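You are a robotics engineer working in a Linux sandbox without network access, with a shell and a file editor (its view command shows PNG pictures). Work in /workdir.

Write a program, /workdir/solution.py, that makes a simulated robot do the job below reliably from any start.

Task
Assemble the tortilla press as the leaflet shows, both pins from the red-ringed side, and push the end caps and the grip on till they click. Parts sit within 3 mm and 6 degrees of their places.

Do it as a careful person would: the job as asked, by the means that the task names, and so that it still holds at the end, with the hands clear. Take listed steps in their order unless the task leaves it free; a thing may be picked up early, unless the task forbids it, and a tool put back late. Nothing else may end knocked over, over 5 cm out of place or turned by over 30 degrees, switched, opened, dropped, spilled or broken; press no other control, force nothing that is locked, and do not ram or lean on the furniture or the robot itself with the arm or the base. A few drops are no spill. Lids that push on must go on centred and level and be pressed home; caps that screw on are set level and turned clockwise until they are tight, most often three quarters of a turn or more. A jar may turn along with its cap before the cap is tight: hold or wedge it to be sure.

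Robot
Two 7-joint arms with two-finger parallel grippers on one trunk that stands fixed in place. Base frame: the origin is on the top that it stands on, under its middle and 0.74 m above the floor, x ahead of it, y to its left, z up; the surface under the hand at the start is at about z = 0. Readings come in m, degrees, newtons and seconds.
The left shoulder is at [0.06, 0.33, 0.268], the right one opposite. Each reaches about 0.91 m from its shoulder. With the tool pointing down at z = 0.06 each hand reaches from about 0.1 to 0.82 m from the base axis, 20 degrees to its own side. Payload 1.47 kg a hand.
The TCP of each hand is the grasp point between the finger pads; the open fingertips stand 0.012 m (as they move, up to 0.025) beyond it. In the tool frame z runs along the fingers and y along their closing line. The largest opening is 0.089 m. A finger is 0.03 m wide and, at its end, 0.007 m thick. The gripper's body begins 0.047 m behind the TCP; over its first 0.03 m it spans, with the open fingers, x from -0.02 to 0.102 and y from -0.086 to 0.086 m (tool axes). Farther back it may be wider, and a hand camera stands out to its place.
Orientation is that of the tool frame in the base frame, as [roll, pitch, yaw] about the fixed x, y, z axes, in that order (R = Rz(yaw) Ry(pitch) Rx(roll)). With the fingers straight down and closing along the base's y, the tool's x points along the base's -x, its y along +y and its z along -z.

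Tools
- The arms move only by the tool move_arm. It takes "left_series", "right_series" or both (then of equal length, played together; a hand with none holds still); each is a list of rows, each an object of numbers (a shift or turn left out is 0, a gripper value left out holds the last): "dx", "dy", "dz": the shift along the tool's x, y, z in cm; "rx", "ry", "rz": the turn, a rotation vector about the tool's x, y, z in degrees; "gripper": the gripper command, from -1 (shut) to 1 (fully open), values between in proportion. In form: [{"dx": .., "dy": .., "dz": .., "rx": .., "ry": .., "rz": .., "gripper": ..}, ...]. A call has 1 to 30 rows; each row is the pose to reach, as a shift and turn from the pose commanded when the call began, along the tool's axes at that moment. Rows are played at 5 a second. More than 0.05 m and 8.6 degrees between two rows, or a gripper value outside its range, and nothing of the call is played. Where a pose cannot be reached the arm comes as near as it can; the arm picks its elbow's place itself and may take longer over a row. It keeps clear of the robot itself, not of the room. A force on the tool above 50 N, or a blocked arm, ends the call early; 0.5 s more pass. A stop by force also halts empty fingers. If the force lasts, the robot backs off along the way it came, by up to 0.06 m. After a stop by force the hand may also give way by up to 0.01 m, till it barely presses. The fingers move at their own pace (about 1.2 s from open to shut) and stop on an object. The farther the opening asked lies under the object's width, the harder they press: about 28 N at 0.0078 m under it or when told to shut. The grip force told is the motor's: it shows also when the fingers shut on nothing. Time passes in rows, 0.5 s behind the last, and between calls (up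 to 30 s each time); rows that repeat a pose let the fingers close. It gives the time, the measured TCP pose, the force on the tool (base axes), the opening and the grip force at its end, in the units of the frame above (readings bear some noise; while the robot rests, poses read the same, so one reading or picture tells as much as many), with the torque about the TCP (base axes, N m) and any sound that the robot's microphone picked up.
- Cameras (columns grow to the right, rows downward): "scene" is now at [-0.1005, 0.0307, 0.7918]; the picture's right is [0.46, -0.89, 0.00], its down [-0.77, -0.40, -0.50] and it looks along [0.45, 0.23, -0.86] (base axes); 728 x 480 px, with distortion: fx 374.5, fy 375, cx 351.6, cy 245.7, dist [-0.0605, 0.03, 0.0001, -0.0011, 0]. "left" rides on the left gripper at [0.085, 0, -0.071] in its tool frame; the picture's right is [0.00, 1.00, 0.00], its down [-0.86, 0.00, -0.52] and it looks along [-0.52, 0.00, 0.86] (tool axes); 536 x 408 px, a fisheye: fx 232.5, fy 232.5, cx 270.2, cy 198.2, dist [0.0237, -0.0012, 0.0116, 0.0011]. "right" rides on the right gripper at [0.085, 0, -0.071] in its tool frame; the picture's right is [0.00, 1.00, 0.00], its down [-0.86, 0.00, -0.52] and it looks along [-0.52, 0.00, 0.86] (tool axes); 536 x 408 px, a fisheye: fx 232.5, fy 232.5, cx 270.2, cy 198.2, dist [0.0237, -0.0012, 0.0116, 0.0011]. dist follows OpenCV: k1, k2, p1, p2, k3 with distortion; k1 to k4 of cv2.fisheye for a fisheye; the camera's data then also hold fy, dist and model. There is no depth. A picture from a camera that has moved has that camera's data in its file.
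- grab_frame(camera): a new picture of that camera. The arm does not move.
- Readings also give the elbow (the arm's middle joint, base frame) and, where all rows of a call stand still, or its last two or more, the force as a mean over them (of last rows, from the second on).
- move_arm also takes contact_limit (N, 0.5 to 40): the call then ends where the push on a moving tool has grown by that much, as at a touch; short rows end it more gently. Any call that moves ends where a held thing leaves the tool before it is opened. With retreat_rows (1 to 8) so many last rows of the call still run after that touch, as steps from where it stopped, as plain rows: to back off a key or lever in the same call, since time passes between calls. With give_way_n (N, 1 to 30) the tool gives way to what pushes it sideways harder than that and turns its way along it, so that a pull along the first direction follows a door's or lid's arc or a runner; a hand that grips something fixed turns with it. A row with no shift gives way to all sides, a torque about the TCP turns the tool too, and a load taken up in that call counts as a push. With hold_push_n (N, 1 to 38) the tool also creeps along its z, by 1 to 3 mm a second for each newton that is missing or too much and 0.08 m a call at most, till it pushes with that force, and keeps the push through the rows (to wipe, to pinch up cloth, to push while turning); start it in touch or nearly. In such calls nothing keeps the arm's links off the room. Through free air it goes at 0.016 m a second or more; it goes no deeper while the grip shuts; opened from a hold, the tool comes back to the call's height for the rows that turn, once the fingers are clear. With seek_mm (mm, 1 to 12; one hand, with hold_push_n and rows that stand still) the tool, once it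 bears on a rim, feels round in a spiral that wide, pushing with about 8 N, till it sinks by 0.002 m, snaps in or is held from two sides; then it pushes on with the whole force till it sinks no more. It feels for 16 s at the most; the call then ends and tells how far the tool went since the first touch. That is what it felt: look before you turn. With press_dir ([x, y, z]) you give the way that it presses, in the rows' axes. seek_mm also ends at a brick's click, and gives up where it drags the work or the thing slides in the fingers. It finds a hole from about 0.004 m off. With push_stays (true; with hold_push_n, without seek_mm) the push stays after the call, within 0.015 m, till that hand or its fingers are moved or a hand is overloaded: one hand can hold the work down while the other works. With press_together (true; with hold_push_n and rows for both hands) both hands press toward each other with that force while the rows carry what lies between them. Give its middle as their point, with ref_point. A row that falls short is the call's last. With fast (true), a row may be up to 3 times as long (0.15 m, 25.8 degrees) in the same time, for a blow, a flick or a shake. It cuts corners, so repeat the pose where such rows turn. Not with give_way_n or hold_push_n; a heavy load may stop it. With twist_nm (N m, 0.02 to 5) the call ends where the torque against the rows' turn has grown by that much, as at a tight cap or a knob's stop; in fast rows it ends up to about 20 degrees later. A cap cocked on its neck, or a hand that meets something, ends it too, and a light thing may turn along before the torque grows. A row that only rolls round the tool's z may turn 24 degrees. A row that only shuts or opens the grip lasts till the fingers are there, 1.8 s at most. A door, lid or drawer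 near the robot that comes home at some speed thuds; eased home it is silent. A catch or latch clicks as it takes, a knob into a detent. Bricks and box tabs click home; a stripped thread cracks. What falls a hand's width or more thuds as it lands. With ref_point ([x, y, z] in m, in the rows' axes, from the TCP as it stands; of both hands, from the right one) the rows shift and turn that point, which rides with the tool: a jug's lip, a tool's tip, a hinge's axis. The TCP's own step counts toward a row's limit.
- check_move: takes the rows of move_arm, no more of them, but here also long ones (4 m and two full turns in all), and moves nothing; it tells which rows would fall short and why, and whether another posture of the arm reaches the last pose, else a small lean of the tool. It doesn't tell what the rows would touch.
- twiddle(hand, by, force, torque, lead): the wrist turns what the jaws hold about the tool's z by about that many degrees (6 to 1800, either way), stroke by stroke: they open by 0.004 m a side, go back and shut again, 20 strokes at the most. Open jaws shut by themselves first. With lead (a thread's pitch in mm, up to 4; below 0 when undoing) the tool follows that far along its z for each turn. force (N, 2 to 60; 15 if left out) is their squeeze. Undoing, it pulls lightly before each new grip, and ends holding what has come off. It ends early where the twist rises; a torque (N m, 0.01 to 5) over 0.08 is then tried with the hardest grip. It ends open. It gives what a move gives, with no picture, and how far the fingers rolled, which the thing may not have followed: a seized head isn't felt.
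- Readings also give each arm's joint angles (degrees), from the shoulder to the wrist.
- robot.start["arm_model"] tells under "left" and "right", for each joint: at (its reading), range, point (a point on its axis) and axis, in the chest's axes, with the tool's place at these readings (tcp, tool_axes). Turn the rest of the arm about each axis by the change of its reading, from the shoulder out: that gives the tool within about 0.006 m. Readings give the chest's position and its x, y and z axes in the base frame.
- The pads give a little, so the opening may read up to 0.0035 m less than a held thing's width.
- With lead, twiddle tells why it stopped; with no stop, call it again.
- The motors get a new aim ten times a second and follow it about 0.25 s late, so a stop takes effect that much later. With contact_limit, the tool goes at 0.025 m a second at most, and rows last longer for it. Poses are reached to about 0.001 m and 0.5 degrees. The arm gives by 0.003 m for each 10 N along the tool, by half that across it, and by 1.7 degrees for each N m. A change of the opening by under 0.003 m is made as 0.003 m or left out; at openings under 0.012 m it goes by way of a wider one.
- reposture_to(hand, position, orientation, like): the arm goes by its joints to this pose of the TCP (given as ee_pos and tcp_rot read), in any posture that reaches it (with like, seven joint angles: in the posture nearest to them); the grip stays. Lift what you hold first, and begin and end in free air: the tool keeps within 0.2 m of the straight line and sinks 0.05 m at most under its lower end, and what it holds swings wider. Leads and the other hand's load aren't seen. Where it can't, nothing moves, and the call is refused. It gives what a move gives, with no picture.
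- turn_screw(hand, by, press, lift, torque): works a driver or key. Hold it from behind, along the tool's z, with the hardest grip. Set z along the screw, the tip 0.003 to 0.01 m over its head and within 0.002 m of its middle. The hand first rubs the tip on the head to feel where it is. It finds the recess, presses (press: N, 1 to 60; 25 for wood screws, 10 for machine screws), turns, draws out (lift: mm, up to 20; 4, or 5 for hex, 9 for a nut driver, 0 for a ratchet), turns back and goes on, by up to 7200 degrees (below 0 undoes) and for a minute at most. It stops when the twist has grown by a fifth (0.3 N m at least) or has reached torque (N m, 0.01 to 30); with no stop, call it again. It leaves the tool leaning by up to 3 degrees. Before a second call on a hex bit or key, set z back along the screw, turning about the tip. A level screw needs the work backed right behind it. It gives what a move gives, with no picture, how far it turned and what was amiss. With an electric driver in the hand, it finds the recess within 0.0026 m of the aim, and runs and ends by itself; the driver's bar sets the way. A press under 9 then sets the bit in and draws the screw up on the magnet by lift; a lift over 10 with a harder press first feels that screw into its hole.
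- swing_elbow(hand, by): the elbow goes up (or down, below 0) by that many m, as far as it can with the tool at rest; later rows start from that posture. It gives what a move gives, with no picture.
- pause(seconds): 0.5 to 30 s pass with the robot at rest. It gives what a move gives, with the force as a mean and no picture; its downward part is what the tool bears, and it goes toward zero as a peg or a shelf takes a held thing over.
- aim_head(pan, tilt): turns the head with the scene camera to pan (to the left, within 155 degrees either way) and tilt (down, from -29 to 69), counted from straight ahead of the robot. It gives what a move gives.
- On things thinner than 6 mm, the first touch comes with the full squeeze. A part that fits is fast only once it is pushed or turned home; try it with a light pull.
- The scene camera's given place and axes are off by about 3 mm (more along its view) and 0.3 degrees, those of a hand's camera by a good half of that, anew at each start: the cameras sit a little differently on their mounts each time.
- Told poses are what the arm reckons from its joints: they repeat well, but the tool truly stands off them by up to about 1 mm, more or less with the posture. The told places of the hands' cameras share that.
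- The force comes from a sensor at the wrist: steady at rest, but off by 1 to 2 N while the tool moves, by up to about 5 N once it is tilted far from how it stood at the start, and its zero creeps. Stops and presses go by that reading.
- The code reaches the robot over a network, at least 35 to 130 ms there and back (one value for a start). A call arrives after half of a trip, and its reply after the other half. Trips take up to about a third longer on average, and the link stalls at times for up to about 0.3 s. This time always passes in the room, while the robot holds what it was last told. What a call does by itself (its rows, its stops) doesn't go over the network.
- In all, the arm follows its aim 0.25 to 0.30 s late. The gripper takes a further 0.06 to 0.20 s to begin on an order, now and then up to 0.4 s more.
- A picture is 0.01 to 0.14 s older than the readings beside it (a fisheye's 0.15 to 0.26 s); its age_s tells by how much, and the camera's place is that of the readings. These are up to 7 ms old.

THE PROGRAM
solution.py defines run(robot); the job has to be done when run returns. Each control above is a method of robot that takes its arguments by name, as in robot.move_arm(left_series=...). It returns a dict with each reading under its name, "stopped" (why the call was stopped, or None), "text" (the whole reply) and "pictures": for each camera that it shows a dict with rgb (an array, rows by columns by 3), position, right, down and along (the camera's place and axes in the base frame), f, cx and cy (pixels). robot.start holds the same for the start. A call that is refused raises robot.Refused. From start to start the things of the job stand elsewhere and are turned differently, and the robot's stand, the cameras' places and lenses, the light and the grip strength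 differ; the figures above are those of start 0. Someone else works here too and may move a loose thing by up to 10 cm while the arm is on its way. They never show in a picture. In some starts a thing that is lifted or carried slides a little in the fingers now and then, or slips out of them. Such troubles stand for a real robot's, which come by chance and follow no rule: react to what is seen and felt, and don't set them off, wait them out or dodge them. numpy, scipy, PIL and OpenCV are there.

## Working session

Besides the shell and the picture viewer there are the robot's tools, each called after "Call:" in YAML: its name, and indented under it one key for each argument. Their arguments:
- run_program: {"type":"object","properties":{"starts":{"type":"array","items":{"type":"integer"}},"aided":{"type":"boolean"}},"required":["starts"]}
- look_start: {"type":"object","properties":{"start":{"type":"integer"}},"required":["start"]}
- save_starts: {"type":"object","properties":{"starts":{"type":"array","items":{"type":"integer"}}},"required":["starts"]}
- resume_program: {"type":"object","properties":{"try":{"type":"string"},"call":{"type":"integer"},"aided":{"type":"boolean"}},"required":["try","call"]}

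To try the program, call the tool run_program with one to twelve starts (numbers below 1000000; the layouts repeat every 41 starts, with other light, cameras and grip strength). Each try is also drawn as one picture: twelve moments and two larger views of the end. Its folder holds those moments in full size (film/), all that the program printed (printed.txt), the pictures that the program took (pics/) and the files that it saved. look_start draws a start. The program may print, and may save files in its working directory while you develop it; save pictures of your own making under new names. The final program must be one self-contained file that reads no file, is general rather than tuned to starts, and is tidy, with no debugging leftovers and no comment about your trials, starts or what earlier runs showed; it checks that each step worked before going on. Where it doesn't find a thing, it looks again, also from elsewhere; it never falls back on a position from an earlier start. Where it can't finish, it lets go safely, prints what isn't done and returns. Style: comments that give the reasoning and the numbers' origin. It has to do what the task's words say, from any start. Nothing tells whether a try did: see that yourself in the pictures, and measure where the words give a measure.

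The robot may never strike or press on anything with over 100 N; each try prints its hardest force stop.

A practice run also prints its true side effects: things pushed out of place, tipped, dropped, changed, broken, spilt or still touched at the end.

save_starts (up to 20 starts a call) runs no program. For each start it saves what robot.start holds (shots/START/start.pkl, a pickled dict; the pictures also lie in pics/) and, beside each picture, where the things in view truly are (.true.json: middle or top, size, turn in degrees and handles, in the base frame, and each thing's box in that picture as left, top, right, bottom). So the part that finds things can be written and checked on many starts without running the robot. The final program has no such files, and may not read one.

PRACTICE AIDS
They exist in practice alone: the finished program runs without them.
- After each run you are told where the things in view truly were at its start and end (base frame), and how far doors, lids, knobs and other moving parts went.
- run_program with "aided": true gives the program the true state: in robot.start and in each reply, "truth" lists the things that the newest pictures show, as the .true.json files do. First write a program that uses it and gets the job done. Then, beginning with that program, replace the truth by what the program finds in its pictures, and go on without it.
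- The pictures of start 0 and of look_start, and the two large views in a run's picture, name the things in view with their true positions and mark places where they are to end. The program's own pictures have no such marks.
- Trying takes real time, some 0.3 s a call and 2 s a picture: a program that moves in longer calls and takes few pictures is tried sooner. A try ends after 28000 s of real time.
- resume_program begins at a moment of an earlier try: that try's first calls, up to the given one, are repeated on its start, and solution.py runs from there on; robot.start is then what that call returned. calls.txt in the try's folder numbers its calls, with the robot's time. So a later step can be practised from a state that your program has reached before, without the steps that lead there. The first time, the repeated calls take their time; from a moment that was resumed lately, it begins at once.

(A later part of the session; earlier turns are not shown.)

```bash
cd /workdir && cat src/i_plan.py src/j_sight.py
```

```text
# ----------------------------------------------------------------------------
# Planning: which hand and grasp for each step, and where the press has to stand for them
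# ----------------------------------------------------------------------------

HOVER = 0.05 * UP       # above a grasp: the fingertips are then clear of all loose parts


class Seat:
    """Where a part belongs in the press's frame, and where it stands off before it goes in (mm)."""

    def __init__(self, kind, place, stand_off, yaw=0):
        self.kind, self.pose = kind, pose(np.array(place) * MM) @ turn("z", yaw)
        self.stand_off = np.array(stand_off) * MM
        # It arrives with its underside at 85 mm, clear of the tall ears' 72 mm.
        self.arrival = self.stand_off + UP * (0.085 - self.pose[2, 3] - self.stand_off[2] - kind.shape.low[2])

    def at(self, T):
        """The same seat, aimed for a little otherwise."""
        seat = copy.copy(self)
        seat.pose = T
        return seat

    def outward(self, press):
        return press[:3, :3] @ self.stand_off

    def holds(self, part):
        """Whether the part is in the seat, with a margin for the measuring to the 3 mm and 6 degrees allowed."""
        off = apply(part.offset, self.kind.middle) - apply(self.pose, self.kind.middle)
        return np.hypot(*off[:2]) < 2.3 * MM and gap(part.offset, self.pose)[1] < 4

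    def way(self, press):
        return np.array([press @ moved(self.pose, by) for by in (self.arrival, self.stand_off, 0 * UP, HOVER)])


LINER_SEAT = Seat(LINERS, (0, 0, 24), (0, 0, 10))
PLATE_SEAT = Seat(PLATES, (0, 0, 28), (0, 0, 26))
LEVER_SEAT = Seat(LEVERS, (0, 115, 62), (0, 0, 24))
GRIP_SEAT = Seat(GRIPS, (0, -59, 62), (0, -68, 0), 90)
PIN_SEATS = [Seat(PINS, np.add(hinge, (22.7, 0, 0.3)), (68, 0, 0)) for hinge in (HINGE, PIVOT)]
CAP_SEATS = [Seat(CAPS, np.add(hinge, (-23, 0, 0)), (-22, 0, 0)) for hinge in (HINGE, PIVOT)]
SEATS = [LINER_SEAT, PLATE_SEAT, LEVER_SEAT, GRIP_SEAT] + PIN_SEATS + CAP_SEATS

# Tool poses in the press's frame: the wide open jaws over a pin's head and its cap; the jaws on
# a tall ear, to hold the press; the jaws on the far tongue, to draw it along.
SQUEEZES = [grasps(hinge, [90, -90], (0, 12, -12, 24, -24), 9, 83) for hinge in (HINGE, PIVOT)]
HOLDS = [G for x in (26, -26) for G in grasps(np.add(PIVOT, (x, 0, 0)), [0, 180], (0, 12, -12, 24), 8, 21)]
TOWS = grasps((0, 112, 19), [90, -90], [0], 7, 44)
HOLD_OPENING, TOW_OPENING = 0.035, 0.062


def leaning(poses):
    """A cost for the fingers' lean: upright grasps have the most pad on the part."""
    return 4 * (1 + np.asarray(poses)[..., 2, 2])


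class Planner:
    def __init__(self, room):
        self.room = room

    def picking(self, side, part, grasps, places):
        """The cost of gripping the part, per place where it might lie and per grasp."""
        poses = np.reshape(places, (-1, 1, 4, 4)) @ np.array(grasps)
        strain = self.room.strain(side, [poses, pose(HOVER) @ poses], part.kind.opening,
                                  [part, self.room.rest] + (self.room.press if part.carrier else []))
        return strain.max(0) + leaning(grasps)

    def seating(self, side, seat):
        """The cost of bringing a part to its seat, per fitting grasp."""
        poses = seat.way(self.room.base.pose)[:, None] @ np.array(seat.kind.fitting)
        cost = self.room.strain(side, poses, seat.kind.opening, self.room.press).max(0)
        if seat is GRIP_SEAT and np.isfinite(cost).any():
            cost += self.holding(side, poses[2]).min(1)
        return cost

    def working(self, side, tools, opening):
        """The cost of each of the tool poses at the press."""
        poses = self.room.base.pose @ np.array(tools)
        return self.room.strain(side, [poses, pose(HOVER) @ poses], opening, self.room.press).max(0) + leaning(tools)

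    def holding(self, side, poses):
        """The cost of each hold for the other hand, per pose of this one."""
        other = OTHER[side]
        free = apart(Posture(side, poses, GRIPS.opening).balls(),
                     Posture(other, self.room.base.pose @ np.array(HOLDS), HOLD_OPENING).balls()) - 0.03
        return self.working(other, HOLDS, HOLD_OPENING) + np.where(free > 0, ramp(free, 0.04), np.inf)

    def direct(self, part, seat):
        """The ways to take the part straight to its seat, as (cost, side, grasp), the best first."""
        ways = []
        for side in SHOULDER:
            costs = self.picking(side, part, part.kind.fitting, part.pose)[0] + self.seating(side, seat)
            ways += [(cost, side, G) for cost, G in zip(costs, part.kind.fitting) if np.isfinite(cost)]
        return sorted(ways, key=lambda way: way[0])

    def spots(self, part):
        """Free places on the table for the part, the nearest first."""
        table = self.room.table
        places = np.array([table.frame @ part.kind.lying(x, y, yaw)
                           for x in np.arange(-table.half[0], table.half[0], 0.05)
                           for y in np.arange(-table.half[1], table.half[1], 0.05) for yaw in range(0, 360, 45)])
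        places = places[np.argsort(np.linalg.norm(places[:, :2, 3] - part.pose[:2, 3], axis=1))]
        for batch in np.array_split(places, 20):
            hulls = part.shape.hull @ batch[:, :3, :3].transpose(0, 2, 1) + batch[:, None, :3, 3]
            free = batch[self.room.distance(hulls, [part]).min(1) > 0.035]
            if len(free):
                yield free

    def resting_place(self, side, part):
        """Where to put the load down: where it came from, or else nearby."""
        G = [inv(part.offset)]
        if part.home is not None and self.picking(side, part, G, pose(0.004 * UP) @ part.home).min() < 4:
            return part.home
        for places in self.spots(part):
            costs = self.picking(side, part, G, pose(0.006 * UP) @ places)[:, 0]
            if costs.min() < leaning(part.offset) + 0.5:
                return places[costs.argmin()]
        raise Mishap(f"there is no room to lay the {part.name} down")

    def lay_aside(self, part, seat, holds):
        """Where to lay the part with one of the holds (cost, side, grasp), so that it can go
        straight to its seat from there. Gives (cost, side, grasp, place), or None."""
        seating, best = {side: self.seating(side, seat) for side in SHOULDER}, (np.inf,)
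        for rank, places in enumerate(self.spots(part)):
            if best[0] < 0.1 * rank + min(hold[0] for hold in holds) + min(map(min, seating.values())) + 0.2:
                break
            onward = np.min([(self.picking(side, part, part.kind.fitting, places) + seating[side]).min(1)
                             for side in SHOULDER], 0)
            places, onward = places[np.isfinite(onward)], onward[np.isfinite(onward)]
            for cost, side, G in holds if len(places) else ():
                costs = cost + 0.1 * rank + onward + self.picking(side, part, [G], places)[:, 0]
                if costs.min() < best[0]:
                    best = costs.min(), side, G, places[costs.argmin()]
        return best if np.isfinite(best[0]) else None

    def holds(self, part):
        """All the ways to lift the part, as (cost, side, grasp), the best first."""
        ways = [(cost, side, G) for side in SHOULDER
                for cost, G in zip(self.picking(side, part, part.kind.grasps, part.pose)[0], part.kind.grasps)]
        return sorted((way for way in ways if np.isfinite(way[0])), key=lambda way: way[0])

    def remaining(self, place, pickings, limit):
        """The cost of the steps from the first pin on, with the press at that place."""
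        room, total = self.room, 0
        with room.supposing():
            room.base.put(place)
            for k in (4, 6, 2, 5, 7, 3):
                part, seat = room.parts[k], SEATS[k]
                total += min((self.seating(side, seat) + pickings[part, side]).min() for side in SHOULDER)
                part.put(place @ seat.pose, room.base)
                if part.kind is CAPS:
                    total += min(self.working(side, SQUEEZES[k - 6], OPEN).min() for side in SHOULDER)
                if total > limit:
                    return np.inf
        return total

    def work_place(self):
        """If the arms can't do the rest well where the press stands: the side, the tool pose
        on the press and the press's poses on the way to a better place. Else None."""
        start = self.room.base.pose
        # A part that can't go straight to its seat has to be laid down between. A pin could roll away then.
        pickings = {(part, side): np.minimum(self.picking(side, part, part.kind.fitting, part.pose)[0],
                                             4 if part.kind is PINS else 0.5)
                    for part in self.room.parts[2:] for side in SHOULDER}
        best, way = self.remaining(start, pickings, np.inf), None
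        moves = [(2 + 6 * np.hypot(x, y) + abs(yaw) / 60, moved(start @ turn("z", yaw), (x, y, 0)))
                 for x in np.arange(-0.2, 0.21, 0.04) for y in np.arange(-0.28, 0.29, 0.04)
                 for yaw in range(-90, 91, 15)]
        for cost, goal in sorted(moves, key=lambda move: move[0]):
            if cost >= best:
                break
            if not self.stands_free([goal]):
                continue
            cost += self.remaining(goal, pickings, best - cost)
            if cost < best:
                strain, *tow = self.tow(goal)
                if cost + strain < best:
                    best, way = cost + strain, tow
        return way

    def stands_free(self, places):
        hull = np.vstack([apply(inv(self.room.base.pose) @ t.pose, t.shape.hull[::2]) for t in self.room.press])
        return self.room.distance(np.array([apply(T, hull) for T in places]), self.room.press).min() > 0.012

    def tow(self, goal):
        """Drawn by its far tongue, the press turns about a point 40 mm to the other side of its middle,
        like a cart. So it is turned, moved along its y and turned again; the jaws then bear no twist."""
        base, start, axle = self.room.base, self.room.base.pose, shift(0, -0.04, 0)
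        a, b = start @ axle, goal @ axle
        course = wrap(2 * (heading(b[:2, 3] - a[:2, 3]) - heading(a[:2, 1]))) / 2 if gap(a, b)[0] > 0.01 else 0
        stations = [a, a @ turn("z", course), pose(b[:3, 3], (a @ turn("z", course))[:3, :3]), b]
        places = [start] + [T @ inv(axle) for A, B in zip(stations, stations[1:]) for T in steps(A, B, 0.01, 4)]
        best = np.inf, None, None, places
        if self.stands_free(places[3::2]):
            for side, G in itertools.product(SHOULDER, TOWS):
                poses = np.array(places) @ G
                with self.room.supposing():
                    base.put(shift(0, 0, -1))
                    cost = self.room.strain(side, [poses, pose(HOVER) @ poses], TOW_OPENING).max()
                if cost < best[0] and np.ptp(Posture(side, poses).roll) < 180:
                    best = cost, side, G, places
        return best


# ----------------------------------------------------------------------------
# Looking: finding the things, and measuring them again before each use
# ----------------------------------------------------------------------------

# The share of a thing's edges that must show where they should: to find it, and to know it again.
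# Plain parts show nearly all of theirs; on the base, metal often stands against metal.
FOUND = {BASES: 0.45, PLATES: 0.6, LINERS: 0.75, LEVERS: 0.6, GRIPS: 0.75, PINS: 0.6, CAPS: 0.75}
KNOWN = {BASES: 0.45, PLATES: 0.6, LINERS: 0.7, LEVERS: 0.4, GRIPS: 0.7, PINS: 0.6, CAPS: 0.78}


class Sight:
    def __init__(self, link, room, arms):
        self.link, self.room, self.arms = link, room, arms
        self.mounts = {side: np.eye(4) for side in arms}
        self.finger_views = {side: [] for side in arms}

    def picture(self, camera, data):
        """A picture with its camera's true place, and with the robot's own body masked out."""
        picture = Picture(data)
        if camera in self.arms:
            self.arms[camera].pose = picture.frame @ inv(CAMERA)
            self.calibrate(self.arms[camera], data)
            picture.frame = picture.frame @ self.mounts[camera]
        for arm in self.arms.values():
            middles, radii = arm.posture.balls()
            first = -6 if arm.side == camera else 0
            picture.cover_balls(middles[0, first:], radii[first:])
            picture.cover(apply(shift(*SHOULDER[arm.side][:2]), solid.corners) for solid in COLUMN.solids)
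            if arm.side == camera:
                picture.cover(apply(arm.pose, piece) for piece in hand_outline(arm.opening))
        picture.cover(solid.corners for solid in POLE.solids)
        return picture

    def calibrate(self, arm, data):
        """The cameras sit up to 3 mm off on their mounts. The open fingers show by how much."""
        views, nominal = self.finger_views[arm.side], pose(CAMERA[:3, 3])
        if arm.opening > OPEN - 0.5 * MM and len(views) < 5:
            views.append(Picture(data, CAMERA))
            seen = Fit(FINGER_EDGES, nominal, views, (2, 2, 2, 0.17, 0.17, 0.17), 16).pose
            self.mounts[arm.side] = inv(CAMERA) @ nominal @ inv(seen) @ CAMERA

    def look(self, camera):
        return self.picture(camera, self.link.call("grab_frame", camera=camera)["pictures"][camera])

    def look_round(self):
        pictures = []
        for pan in (-45, 0, 45):
            self.link.call("aim_head", pan=pan, tilt=60)
            pictures.append(self.look("scene"))
        return pictures

    def view(self, points, normal, height):
        """Takes a free hand to where its camera sees the most of a face at these points, and looks."""
        options, aim = [], points.mean(0) * (1, 1, 0) + height * UP
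        offsets = np.linspace(-1, 1, 5) * (0.08 + height)
        poses = np.array([upright(aim + (x, y, 0), yaw) for x in offsets for y in offsets for yaw in range(0, 360, 30)])
        for side, arm in self.arms.items():
            if arm.gripping:
                continue
            lens, posture, gain = copy.copy(self.finger_views[side][0]), Posture(side, poses), []
            lens.cover(hand_outline(OPEN))
            for T in poses:
                lens.frame = T @ CAMERA
                gain.append(np.mean(np.sqrt(lens.density(points, normal)) * lens.shows(lens.project(points), border=40)))
            cost = (self.room.strain(side, poses, OPEN) + np.abs(posture.roll - arm.posture.roll[0]) / 400
                    + np.linalg.norm(poses[:, :3, 3] - arm.pose[:3, 3], axis=1) - 25 * (height + 0.07) * np.array(gain))
            if arm.other.gripping:
                cost[apart(posture.balls(), arm.other.posture.balls())[:, 0] < 0.04] = np.inf
            options += [(c, side, T) for c, T, g in zip(cost, poses, gain) if np.isfinite(c) and g > 0]
        for _ in range(4):
            if not options:
                break
            _, side, T = min(options, key=lambda option: option[0])
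            with contextlib.suppress(Mishap):
                self.arms[side].go(T, OPEN)
                return self.look(side)
            options = [option for option in options if option[1] != side or gap(option[2], T)[0] > 0.02]
        return None

    def fill_in(self, pictures):
        """Adds the hands' views of those stretches of the table that the pictures miss or show too small."""
        room, table = self.room, self.room.table
        screens = [(LEAFLET, room.leaflet.pose)]
        points = Plan([], table.frame, table.half, 0.01).points
        wanted = (room.distance(points, room.parts + [room.base, room.rest]) > 0.03) & (
            apply(inv(room.leaflet.pose), points)[..., 1] < 0)
        wanted &= np.min([np.linalg.norm((points - s)[..., :2], axis=-1) for s in SHOULDER.values()], 0) < 0.75
        for _ in range(5):
            # A cap needs some 6 pixels across to be noticed.
            wanted &= Plan(pictures, table.frame, table.half, 0.01, screens).density < 0.08
            unseen = ndimage.gaussian_filter(wanted.astype(float), 5)
            if not ndimage.binary_erosion(wanted, np.ones((3, 3))).any():
                break
            near = wanted & (np.linalg.norm(points - points.reshape(-1, 3)[unseen.argmax()], axis=-1) < 0.15)
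            pictures = pictures + list(filter(None, [self.view(points[near][::3], UP, 0.2)]))
            wanted &= ~near
        return pictures

    def survey(self):
        room = self.room
        pictures = [self.picture(camera, data) for camera, data in self.link.robot.start["pictures"].items()]
        pictures += self.look_round()
        room.table = Table(pictures)
        room.leaflet.put(find_leaflet(pictures, room.table).pose)
        room.table.face(room.leaflet.pose)
        missing = self.search([room.base] + room.parts, self.fill_in(pictures))
        for thing in missing:
            self.find(thing)
        pins = [part for part in room.parts if part.kind is PINS]
        if gap(pins[0].pose, pins[1].pose)[0] < 0.07:
            room.rest.put(flat(*(pins[0].pose + pins[1].pose)[:2, 3] / 2, yaw_of(pins[0].pose + pins[1].pose)))

    def watch_leaflet(self):
        """It is the one tall thing on the table, and somebody may have moved it."""
        leaflet = self.room.leaflet
        if leaflet.offset is None:
            return
        self.link.call("aim_head", pan=heading(leaflet.pose[:3, 3] + (0.1, 0, 0)), tilt=55)
        picture = self.look("scene")
        fits = [Fit(LEAFLET, leaflet.pose @ shift(x, y), [picture], (10, 10, 0, 0, 0, 2), 8)
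                for x, y in [(0, 0)] + list(itertools.product(np.linspace(-0.1, 0.1, 9), np.linspace(-0.1, 0.025, 6)))]
        best = max(fits, key=lambda fit: fit.score)
        if best.score > max(fits[0].score + 0.04, 0.5):
            leaflet.put(best.pose)

    def screens(self, but):
        return [(t.shape, t.pose) for t in self.room.things if t not in but]

    def search(self, things, pictures, around=None):
        """Looks for things all over the table, or within 0.14 m of a point. Gives those not found."""
        room, missing = self.room, list(things)
        frame, half = room.table.frame, room.table.half + 0.05
        if around is not None:
            frame, half = shift(*around[:2]), (0.3, 0.3)
        # The large things go first, to be masked out for the small ones. The three discs look alike
        # from afar, so each disc goes to the thing whose edges it fits best.
        for kinds in ((BASES, PLATES, LINERS), (LEVERS,), (GRIPS,), (PINS,), (CAPS,)):
            offers, unknown = [], missing + [t for t in room.parts if t.carrier in missing]
            for kind in kinds:
                if any(thing.kind is kind for thing in missing):
                    plan = Plan(pictures, frame @ shift(z=kind.level), half, screens=self.screens(unknown))
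                    allowed = np.minimum(room.table.inside(plan.points),
                                         LEAFLET.distance(apply(inv(room.leaflet.pose), plan.points), 0.05)) > 0.02
                    if around is not None:
                        allowed &= np.linalg.norm((plan.points - around)[..., :2], axis=-1) < 0.14
                    offers += self.offers(kind, plan, allowed, pictures, self.screens(missing))
            taken = []
            for _, kind, T in sorted(offers, key=lambda offer: -offer[0]):
                thing = next((t for t in missing if t.kind is kind), None)
                if thing and all(np.linalg.norm(apply(T, kind.middle) - t.middle) > 0.6 * t.kind.size for t in taken):
                    thing.put(T)
                    thing.inspected = kind in (LINERS, PLATES)
                    missing.remove(thing)
                    taken.append(thing)
        return missing

    def stances(self, kind, spot):
        """One view hardly tells a pin's height. It is on the rest, unless that is known to stand elsewhere."""
        rest = self.room.rest
        if kind is PINS and (rest.offset is None or np.linalg.norm(
                np.abs(apply(inv(rest.pose), spot))[:2] - (0.008, 0.029)) < 0.02):
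            return [1]
        return range(len(kind.stances))

    def offers(self, kind, plan, allowed, pictures, screens):
        small = kind in (PINS, CAPS)
        for score, x, y, yaws in plan.matches(kind.shape, kind.middle, kind.colour, allowed, 3, 360 if small else 6):
            if score > 0.25:
                poses = [kind.lying(x, y, yaw, stance) for stance in self.stances(kind, (x, y, 0))
                         for yaw in (range(0, 360, 30) if small else [*yaws[:3], yaws[0] + 180])]
                best = max(pictures, key=lambda p: Edges(p, kind.shape, poses[0], 1, screens).weight.sum())
                fit = max((Fit(kind.shape, T, [best], (6, 6, 0, 0, 0, 10), 8, screens, level(T @ pose(kind.middle)))
                           for T in poses), key=lambda fit: fit.score)
                if fit.score > FOUND[kind]:
                    yield score * fit.score, kind, fit.pose

    def find(self, thing, picture=None):
        """Finds a thing that isn't where it was: nearby first, then anywhere, from all sides."""
        if thing.offset is not None:
            around = thing.middle
            if picture and not self.search([thing], [picture], around):
                return
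            picture = self.view(around + 0.06 * ring("z", (0, 0, 0), 0, 1, 8), UP, 0.2)
            if picture and not self.search([thing], [picture], around):
                return
        if self.search([thing], self.fill_in(self.look_round())):
            raise Mishap(f"the {thing.name} is nowhere to be seen")

    def track(self, thing, picture, tight, loose, pivot=None, guesses=()):
        """Measures a thing again. It is taken to be within `tight` of its last pose, unless it fits clearly
        better within `loose`: one view can't tell all freedoms apart. Guesses are tried if both fit badly.
        Tells whether it is there, or None if too little of its place shows."""
        screens, known = self.screens([thing]), KNOWN[thing.kind]
        pivot = level(thing.pose @ pose(thing.kind.middle)) if pivot is None else pivot
        best = Fit(thing.shape, thing.pose, [picture], tight, 6, screens, pivot)
        if best.count < 12:
            return None
        for k, T in enumerate(itertools.chain([thing.pose], guesses)):
            fit = Fit(thing.shape, T, [picture], loose, 8 if k else 16, screens, pivot)
            if fit.score > best.score + (0.1 if k else 0.05) and fit.count > 0.5 * best.count:
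                best = fit
            if best.score > known + 0.15:
                break
        if best.score > known:
            thing.put(best.pose, thing.carrier)
        return bool(best.score > known)

    def track_base(self, picture):
        """Once the plate hides most of the base, what lies on it helps to find it again."""
        base = self.room.base
        riders = self.room.press[1:]

        def guesses():
            yield Fit(BASE, base.pose, [picture], (8, 8, 0, 0, 0, 4), 16, self.screens(self.room.press),
                      riders=[(part.shape, part.offset) for part in riders]).pose

        found = self.track(base, picture, (1.5, 1.5, 0.3, 0, 0, 0.5), (8, 8, 0.3, 0, 0, 4), guesses=guesses())
        # It stands on the table; its measured height only takes up the camera's own error.
        base.put(flat(*base.pose[:2, 3], yaw_of(base.pose), np.clip(base.pose[2, 3], -0.8 * MM, 0.8 * MM)))
        return found

    def track_load(self, arm, picture):
        """The jaws centre a part and square it, but between them its weight may make it sink and tip.
        A pin's or a cap's tipping hardly shows from above, so it is only believed on strong evidence."""
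        part = arm.load
        pads = level(arm.pose @ shift(z=fingertip(arm.opening) - 0.008))
        guesses = (pads @ shift(z=-sunk * MM) @ turn("y", tipped) @ inv(pads) @ part.pose
                   for tipped in ([0] if part.kind is CAPS else (0, 7, -7, 14, -14, 22, -22, 32)) for sunk in (0, 6, 12))
        # Flat flanks lie truer in the pads than a picture can tell.
        askew = 0 if part.kind in (PLATES, LINERS) else 0.5
        return self.track(part, picture, (0.4, 0.3, 0.7, 0, 0.5, askew),
                          (1, 0.5, 6, 0, 1.5 if part.kind in (PINS, CAPS) else 6, 2 * askew), pads, guesses)

    def hole(self, picture, T):
        """How much darker the middle of the end face at T is than its rim; None if it doesn't show."""
        inner, outer = (apply(T, np.vstack([ring("x", (0, 0, 0), 0, r, 12) for r in radii]) * MM)
                        for radii in ((1, 2.5), (7, 8)))
        if T[:3, 0] @ unit(picture.frame[:3, 3] - T[:3, 3]) < 0.35 or not picture.shows(picture.project(outer)).all():
            return None
        inner, outer = (np.median(picture.sample(picture.tones, picture.project(p))[:, 0]) for p in (inner, outer))
        return 1 - (inner + 3) / (outer + 3)

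    def roundness(self, picture, T):
        """How much the tone varies across the lever where its spigot would be: on the flat bar it doesn't."""
        points = [[(x, y, 5.5) for x in range(-3, 4)] for y in range(-222, -181, 5)]
        tones = picture.sample(picture.tones, picture.project(apply(T, np.array(points) * MM)))
        return np.median(np.linalg.norm(tones.std(1), axis=-1)) / (tones[..., 0].mean() + 20)

    def open_end(self, part, picture):
        """Caps and the grip are alike at both ends but for the hole, and a cap is about as long as it is thick.
        So each end is looked at in turn, till the hole shows: its middle is 0.4 to 0.8 darker than its rim."""
        def refit(T):
            return Fit(part.shape, T, [picture], (2, 2, 0, 0, 0, 4), 8, self.screens([part])).pose

        ends = [refit(part.kind.turned(part.pose, a)) for a in ((0, 180, 90, 270) if part.kind is CAPS else (0, 180))]
        darkness = [self.hole(picture, T) for T in ends]
        for k, T in enumerate(ends):
            if darkness[k] is None and max(d or 0 for d in darkness) < 0.45:
                picture = self.view(T[None, :3, 3], T[:3, 0], 0.07)
                if picture:
                    ends[k] = refit(T)
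                    darkness[k] = self.hole(picture, ends[k])
        return ends[int(np.argmax([0.25 if d is None else d for d in darkness]))]

    def inspect(self, part):
        """A close look, which also tells which end is which."""
        for _ in range(3):
            picture = self.view(apply(part.pose, part.shape.hull), UP, 0.06 + 0.4 * np.ptp(part.shape.hull, axis=0).max())
            before = part.middle
            if picture is None or self.search([part], [picture], before):
                self.find(part)
                picture = None
            elif np.linalg.norm(part.middle - before) < 0.03:
                break
        if picture and part.kind in (CAPS, GRIPS):
            part.put(self.open_end(part, picture))
        elif picture and part.kind is LEVERS:
            part.put(max((part.pose, LEVERS.turned(part.pose, 180)), key=lambda T: self.roundness(picture, T)))
        part.inspected = True
```

```bash
cd /workdir && cat src/a_geom.py src/f_body.py && cat tools/recorder.py tools/build.py tools/rep.py
```

```text
import contextlib
import copy
import functools
import itertools

import cv2
import numpy as np
from scipy import ndimage
from scipy.spatial.transform import Rotation

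MM = 0.001
UP = np.array([0.0, 0.0, 1.0])


# ----------------------------------------------------------------------------
# Poses (4 x 4 matrices; metres and degrees)
# ----------------------------------------------------------------------------

def pose(p=(0, 0, 0), rot=None):
    T = np.eye(4)
    T[:3, 3] = p
    if rot is not None:
        T[:3, :3] = rot
    return T


def shift(x=0.0, y=0.0, z=0.0):
    return pose((x, y, z))


def turn(axis, degrees):
    c, s = np.cos(np.radians(degrees)), np.sin(np.radians(degrees))
    i, j = {"x": (1, 2), "y": (2, 0), "z": (0, 1)}[axis]
    T = np.eye(4)
    T[i, i] = T[j, j] = c
    T[i, j], T[j, i] = -s, s
    return T


def flat(x, y, yaw, z=0.0):
    return shift(x, y, z) @ turn("z", yaw)


def inv(T):
    return pose(-T[:3, :3].T @ T[:3, 3], T[:3, :3].T)


def apply(T, points):
    return np.asarray(points, float) @ T[:3, :3].T + T[:3, 3]


def rotvec(R):
    return Rotation.from_matrix(R[:3, :3]).as_rotvec()


def from_rotvec(v):
    return Rotation.from_rotvec(v).as_matrix()


def unit(v):
    v = np.asarray(v, float)
    return v / np.maximum(np.linalg.norm(v, axis=-1, keepdims=True), 1e-12)


def dot(a, b):
    return np.sum(a * b, -1, keepdims=True)


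def across(v, axis):
    """The part of v at right angles to a unit axis."""
    return v - dot(v, axis) * axis


def wrap(degrees):
    return (degrees + 180.0) % 360.0 - 180.0


def heading(v):
    return float(np.degrees(np.arctan2(v[1], v[0])))


def yaw_of(T):
    return heading(T[:3, 0])


def level(T):
    """The level frame at T whose y is nearest to T's."""
    return flat(*T[:2, 3], heading(T[:3, 1]) - 90, T[2, 3])


def gap(A, B):
    """Distance (m) and angle (degrees) between two poses."""
    cos = (np.trace(A[:3, :3].T @ B[:3, :3]) - 1) / 2
    return float(np.linalg.norm(A[:3, 3] - B[:3, 3])), float(np.degrees(np.arccos(np.clip(cos, -1, 1))))


def blend(A, B, share):
    return pose(A[:3, 3] + share * (B[:3, 3] - A[:3, 3]),
                A[:3, :3] @ from_rotvec(share * rotvec(A[:3, :3].T @ B[:3, :3])))


def steps(A, B, length, angle=7.0):
    """Poses on the straight way from A to B, no farther apart than the length and the angle."""
    count = int(max(np.ceil(np.divide(gap(A, B), (length, angle))).max(), 1))
    return [blend(A, B, (k + 1) / count) for k in range(count)]


def moved(T, by):
    """T shifted along the axes it is given in."""
    return pose(T[:3, 3] + np.asarray(by, float), T[:3, :3])


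# ----------------------------------------------------------------------------
# The robot's own body (lengths from its arm_model; girths from its pictures, rounded up)
# ----------------------------------------------------------------------------

SHOULDER = {"left": np.array([0.06, 0.33, 0.268]), "right": np.array([0.06, -0.33, 0.268])}
OTHER = {"left": "right", "right": "left"}
OPEN = 0.0889               # the widest opening
UPPER_ARM, FOREARM = 0.2977, 0.3512
FOREARM_KINK = np.radians(12.75)    # between the forearm's tube and the line from elbow to wrist
COLUMN = Shape([lathe("z", (0, 0, 0), [(0, 66), (20, 66)], "white", 12),
                lathe("z", (0, 0, 0), [(20, 50), (190, 50)], "white", 12),
                lathe("z", (0, 0, 0), [(190, 60), (230, 72), (330, 72)], "white", 12)], (), 50)
POLE = Shape([lathe("z", (0, 0, 0), [(0, 56), (40, 56)], "black", 12),
              box((-130, 65), (-25, 25), (0, 100), "black"),
              Solid([ring("z", (x, 0, 0), z, 30, 12) for x, z in ((0, 40), (-150, 700))], "black")], (), 50)

# A hand's camera in its tool frame, and the outline of the wide open fingers as it sees them (mm).
CAMERA = pose((0.085, 0, -0.0703), turn("y", -31.164)[:3, :3] @ turn("z", 90)[:3, :3])
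FINGER_EDGES = Shape([], [edge for s in (1, -1) for ends in (
    [(-15, 44.75, -20), (-15, 44.8, 9)], [(-12, 44.7, 11.5), (11, 44.7, 11.5)], [(15, 47, 11.23), (15, 50.2, 11.23)],
    [(15, 52.2, 3), (15, 52.2, 10)], [(15, 53.3, -19), (15, 52.6, -3)])
    for edge in mark(np.multiply(ends, (1, s, 1)) - CAMERA[:3, 3] / MM, (1, 0, -1))], 1.0)


def fingertip(opening):
    """How far the fingertips stand beyond the TCP: they swing on links of 55 mm."""
    return np.sqrt(0.055 ** 2 - (opening / 2 - 0.009) ** 2) - 0.030


def upright(p, yaw, lean=0.0):
    """A tool pose with the fingers down and the camera towards yaw; leaning lowers the camera."""
    return pose(p) @ turn("z", yaw) @ turn("y", lean) @ turn("x", 180)


def hand_balls(opening):
    """Balls (x, y, z, radius) that fill the hand, in the tool frame. The fingers' come first."""
    h, t = opening / 2 / MM, fingertip(opening) / MM
    half = [(x, h + 4, t - back, 4.5) for x in (-11, 0, 11) for back in (4, 13, 24)]
    half += [(x, h + 9, t - 23, 8) for x in (-6, 6)]
    half += [(x, h + 11, t - 44, 15) for x in (-7, 7)]
    half += [(0, 0.75 * h + 22, 0.75 * t - 55, 22), (0, h / 2 + 35, t / 2 - 66, 27), (0, 15, -84, 42), (0, 12, -115, 45)]
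    balls = [(x, s * y, z, r) for x, y, z, r in half for s in (1, -1)]
    balls += [(82, 0, -72, 28), (62, 0, -105, 28), (45, 0, -135, 28), (0, 0, -155, 50), (0, 0, -200, 50),
              (0, 0, -247, 52)]
    return np.array(balls) * MM


def hand_outline(opening):
    """Convex pieces (points in the tool frame) of what a hand's camera sees of its own hand."""
    h, t = opening / 2 / MM, fingertip(opening) / MM
    pad = [(x, h + y, t - back) for x in (-15, 15) for y in (0, 8) for back in (0, 36)]
    back = [(x, h + y, t - back) for x in (-12, 12) for y in (4, 15) for back in (17, 40)]
    knuckle = [(x, h + y, t - back) for x in (-16, 16) for y, back in ((4, 36), (8, 31), (20, 33), (4, 50))]
    link = knuckle + [(x, y, -62) for x in (-16, 16) for y in (h / 2 + 4, 44 + h / 2)]
    pieces = [np.array(piece) * (1, s, 1) for piece in (pad, back, link) for s in (1, -1)]
    pieces += [np.array([(x, y, z) for x, z in ((20, -47), (60, -90)) for y in (k, k + 20)])
               for k in range(-60, 60, 20)]
    return [piece * MM for piece in pieces]


FINGER_BALLS, HAND_BALLS = 26, len(hand_balls(OPEN))
ARM_BALLS = HAND_BALLS + 10


class Posture:
    """An arm at one or more tool poses. Unless its place is given, the elbow stands as high as it can."""

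    def __init__(self, side, poses, opening=OPEN, elbow=None):
        self.poses = np.reshape(poses, (-1, 4, 4))
        self.shoulder, self.opening = SHOULDER[side], opening
        x, z, tcp = self.poses[:, :3, 0], self.poses[:, :3, 2], self.poses[:, :3, 3]
        # The wrist's middle lies 247 mm behind the TCP and 76 mm aside, towards the elbow.
        top = tcp - 0.247 * z
        out = unit(across((top - self.shoulder) * (1, 1, 0), z))
        for _ in range(3):
            self.wrist = top - 0.076 * out
            line = unit(self.wrist - self.shoulder)
            span = dot(self.wrist - self.shoulder, line)
            cos = np.clip((UPPER_ARM ** 2 + span ** 2 - FOREARM ** 2) / (2 * UPPER_ARM * span), -1, 1)
            self.elbow = self.shoulder + UPPER_ARM * (cos * line + np.sqrt(1 - cos ** 2) * unit(across(UP, line)))
            if elbow is not None:
                self.elbow = np.tile(elbow, (len(z), 1))
            self.tube = unit(self.wrist - self.elbow)
            outer = unit(across(self.elbow - self.shoulder, self.tube))
            self.tube = np.cos(FOREARM_KINK) * self.tube - np.sin(FOREARM_KINK) * outer
            bent = across(self.tube, z)
            out = unit(bent) * np.where(dot(bent, out) < 0, -1, 1)
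        self.span = span[:, 0]
        self.bend = np.degrees(np.arctan2(dot(self.tube, out), dot(self.tube, z)))[:, 0]
        self.roll = np.degrees(np.arctan2(dot(np.cross(x, out), z), dot(x, out)))[:, 0]

    def slack(self):
        """How far (m) each pose is inside the reach. The arm stretches to 0.649 m and folds to 0.132 m
        from shoulder to wrist, and a wrist that is nearly straight would spin round."""
        return np.minimum(np.minimum(0.640 - self.span, self.span - 0.150), (self.bend - 10) * 0.004)

    def balls(self):
        """Middles (poses x balls x 3) and radii, from the fingers to the upper arm."""
        hand = hand_balls(self.opening)
        middles = hand[:, :3] @ self.poses[:, :3, :3].transpose(0, 2, 1) + self.poses[:, None, :3, 3]
        links = [self.wrist - back * self.tube for back in (0, 0.07, 0.14, 0.21, 0.28)]
        links += [self.shoulder + share * (self.elbow - self.shoulder) for share in (1, 0.75, 0.5, 0.25, 0)]
        radii = [0.06, 0.06, 0.055, 0.055, 0.065, 0.09, 0.07, 0.07, 0.085, 0.10]
        return np.concatenate([middles, np.stack(links, 1)], 1), np.r_[hand[:, 3], radii]


def apart(balls, others):
    """The narrowest gap between two arms, for each pose of the one and each of the other."""
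    (middles, radii), (other_middles, other_radii) = balls, others
    middles, radii = middles[:, FINGER_BALLS - 4:], radii[FINGER_BALLS - 4:]
    other_middles, other_radii = other_middles[:, FINGER_BALLS - 4:], other_radii[FINGER_BALLS - 4:]
    away = np.linalg.norm(middles[:, None, :, None] - other_middles[None, :, None, :], axis=-1)
    return (away - radii[:, None] - other_radii).min((2, 3))


# ---- development only ----
import pickle as _pickle, time as _time, traceback as _tb
_TRACE, _MISHAPS, _print = [], [], print
def print(*a, **k):
    line = " ".join(map(str, a)); _TRACE.append(line)
    if line.startswith("Mishap") and _JOB: _LOG.append(("note", {"n": _REC["n"], "text": line, "state": _state()}, {}))
    if line.startswith("Mishap"): _MISHAPS.append(line[8:].replace("the ", ""))
    if line.startswith("END"): _print("; ".join(f"{m} x{_MISHAPS.count(m)}" for m in dict.fromkeys(_MISHAPS))[:300])
    if line.startswith(("END", "Not done", "CRASH", "The ")): _print(line[:50 if line[0] == "N" else 150])
_LOG, _REC = [], {"truth": None, "n": 0, "t": 0}


_JOB = []
def _state():
    job = _JOB[0]; room = job.room
    return {"things": [(t.name, None if t.offset is None else t.pose, t.carrier and getattr(t.carrier, "side", "base"), t.inspected) for t in [room.leaflet, room.rest, room.base] + room.parts],
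            "table": room.table and (room.table.frame, room.table.half), "arms": {s: (a.pose, a.gripping) for s, a in job.arms.items()}, "mounts": dict(job.sight.mounts)}
_job_init = Job.__init__
def _job(self, robot):
    _job_init(self, robot); _JOB[:] = [self]
Job.__init__ = _job


class _Recorder:
    def __init__(self, robot):
        self._robot, self.start, self.Refused = robot, robot.start, robot.Refused
        _LOG.append(("start", {}, robot.start))

    def __getattr__(self, name):
        def call(**kw):
            try:
                reply = getattr(self._robot, name)(**kw)
            except self.Refused as e:
                _LOG.append((name, kw, {"refused": str(e)})); print("   REFUSED", name, e)
                raise
            _LOG.append((name, kw, reply)); _REC["n"] += 1
            _REC["t"] = reply.get("time_s", _REC["t"])
            odd = {k: str(v)[:150] for k, v in reply.items() if v and ("reach" in k or "short" in k or k in ("stopped", "heard"))}
            if name == "move_arm":
                side = "left" if "left_series" in kw else "right"
                if odd or "contact_limit" in kw:
                    print(f"   #{_REC['n']} t={_REC['t']} {side[0]} lim={kw.get('contact_limit')} F={reply[side+'_wrist_force']} w={reply[side+'_opening']}", " ".join("TOUCH" if "as was asked" in v else "LEFT" if "left the tool" in v else f"{k}={v}" for k, v in odd.items()))
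            elif name == "swing_elbow": print("   swing", kw, reply[kw["hand"] + "_joint angles"])
            return reply
        return call


def _show(T):
    return "(%.1f %.1f %.1f | %.1f %.1f %.1f)" % (*(T[:3, 3] * 1000), *Rotation.from_matrix(T[:3, :3]).as_euler("xyz", True))


def _trace(cls, name, after=None):
    inner = getattr(cls, name)
    def outer(self, *a, **k):
        label = " ".join(x.name if isinstance(x, Thing) else x.side if isinstance(x, Arm) else "" for x in a).strip()
        if after is None: print(f"#{_REC['n']} t={_REC['t']} {name} {label}")
        r = inner(self, *a, **k)
        if after is not None: after(self, r, *a)
        return r
    setattr(cls, name, outer)


_fits = []
_fit_init = Fit.__init__
def _fit(self, *a, **k):
    _fit_init(self, *a, **k); _fits.append(self); del _fits[4:-1]
Fit.__init__ = _fit
_track = Sight.track
def _track2(self, thing, picture, *a, **k):
    T = thing.pose; del _fits[:]; r = _track(self, thing, picture, *a, **k)
    _LOG.append(("track", {"name": thing.name, "n": _REC["n"], "before": T, "after": thing.pose, "frame": picture.frame, "held": isinstance(thing.carrier, Arm), "screens": [(t.name, t.pose) for t in self.room.things if t is not thing], "blind": np.packbits(picture.blind), "ok": r, "scores": [f.score for f in _fits], "hand": getattr(thing.carrier, "side", None) and thing.carrier.pose}, {}))
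    print(f"   #{_REC['n']} track {thing.name}{' held' if isinstance(thing.carrier, Arm) else ''} {r} {'/'.join('%.2f' % f.score for f in _fits)} n={_fits[-1].count:.0f} d={_show(inv(T) @ thing.pose)}")
    return r
Sight.track = _track2
def _searched(self, r, things, *a):
    print(f"   #{_REC['n']} search", "; ".join(t.name + (" MISSING" if t in r else _show(t.pose)) for t in things))
_trace(Sight, "search", _searched)
_trace(Sight, "hole", lambda self, r, *a: print("   hole", r) if r is not None else None)
_watch = Sight.watch_leaflet
def _watch2(self):
    l = self.room.leaflet; T = l.offset; _watch(self)
    if T is not None and gap(T, l.pose)[0] > 0.015: print("   leaflet moved", _show(inv(T) @ l.pose))
Sight.watch_leaflet = _watch2
_unwind = Arm.unwind
def _unwind2(self):
    j = self.reading("joint angles"); _unwind(self)
    if abs(j[2]) > 100 and not self.gripping: print(f"   #{_REC['n']} unwind", self.side, j, self.reading("joint angles"))
Arm.unwind = _unwind2
_holds = Seat.holds
def _holds2(self, part):
    r = _holds(self, part); print("   seated", part.name, r, _show(inv(self.pose) @ part.offset)); return r
Seat.holds = _holds2
_trace(Job, "lower", lambda self, r, *a: print("   lowered to %.1f" % (r * 1000)))
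_trace(Job, "slide", lambda self, r, *a: print("   short by %.1f" % (r * 1000)))
_pick = Job.pick
def _pick2(self, arm, part, G, *a):
    print(f"#{_REC['n']} t={_REC['t']} pick {part.name} {arm.side} lean {np.degrees(np.arccos(-G[2, 2])):.0f} at {_show(part.pose)}")
    return _pick(self, arm, part, G, *a)
Job.pick = _pick2
for _c, _ns in ((Job, "lay present click_cap make_reachable recover"), (Sight, "find inspect")):
    for _n in _ns.split():
        if hasattr(_c, _n): _trace(_c, _n)
_run = run


def run(robot):
    np.set_printoptions(precision=4, suppress=True, linewidth=200)
    t = _time.process_time()
    try:
        _run(_Recorder(robot))
    except Exception:
        print("CRASH", _tb.format_exc().splitlines()[-1]); print(_tb.format_exc())
    finally:
        print(f"END calls={_REC['n']} t={_REC['t']} cpu={_time.process_time() - t:.0f}")
        for _, _, r in _LOG:
            for d in (r.get("pictures") or {}).values():
                if not isinstance(d["rgb"], bytes): d["rgb"] = cv2.imencode(".png", np.ascontiguousarray(d["rgb"]))[1].tobytes()
        open("trace.txt", "w").write("\n".join(_TRACE) + "\n")
        with open("log.pkl", "wb") as f:
            _pickle.dump(_LOG, f)
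import glob,sys
s=''.join(open(f).read() for f in sorted(glob.glob('/workdir/src/*.py')))
if 'final' not in sys.argv: s+=open('/workdir/tools/recorder.py').read()
open('/workdir/solution.py','w').write(s); compile(s,'solution.py','exec'); print(len(s.splitlines()),'lines')

def rep(p,a,b):
    p='/workdir/src/'+p.removesuffix('.py')+'.py' if '/' not in p else p
    t=open(p).read(); assert t.count(a)==1,(p,a[:60],t.count(a)); open(p,'w').write(t.replace(a,b))

def between(p,a,b,new):
    p='/workdir/src/'+p.removesuffix('.py')+'.py' if '/' not in p else p
    t=open(p).read(); assert t.count(a)==1,(p,a,t.count(a)); i=t.index(a); j=t.index(b,i) if b else len(t); open(p,'w').write(t[:i]+new+t[j:])
```

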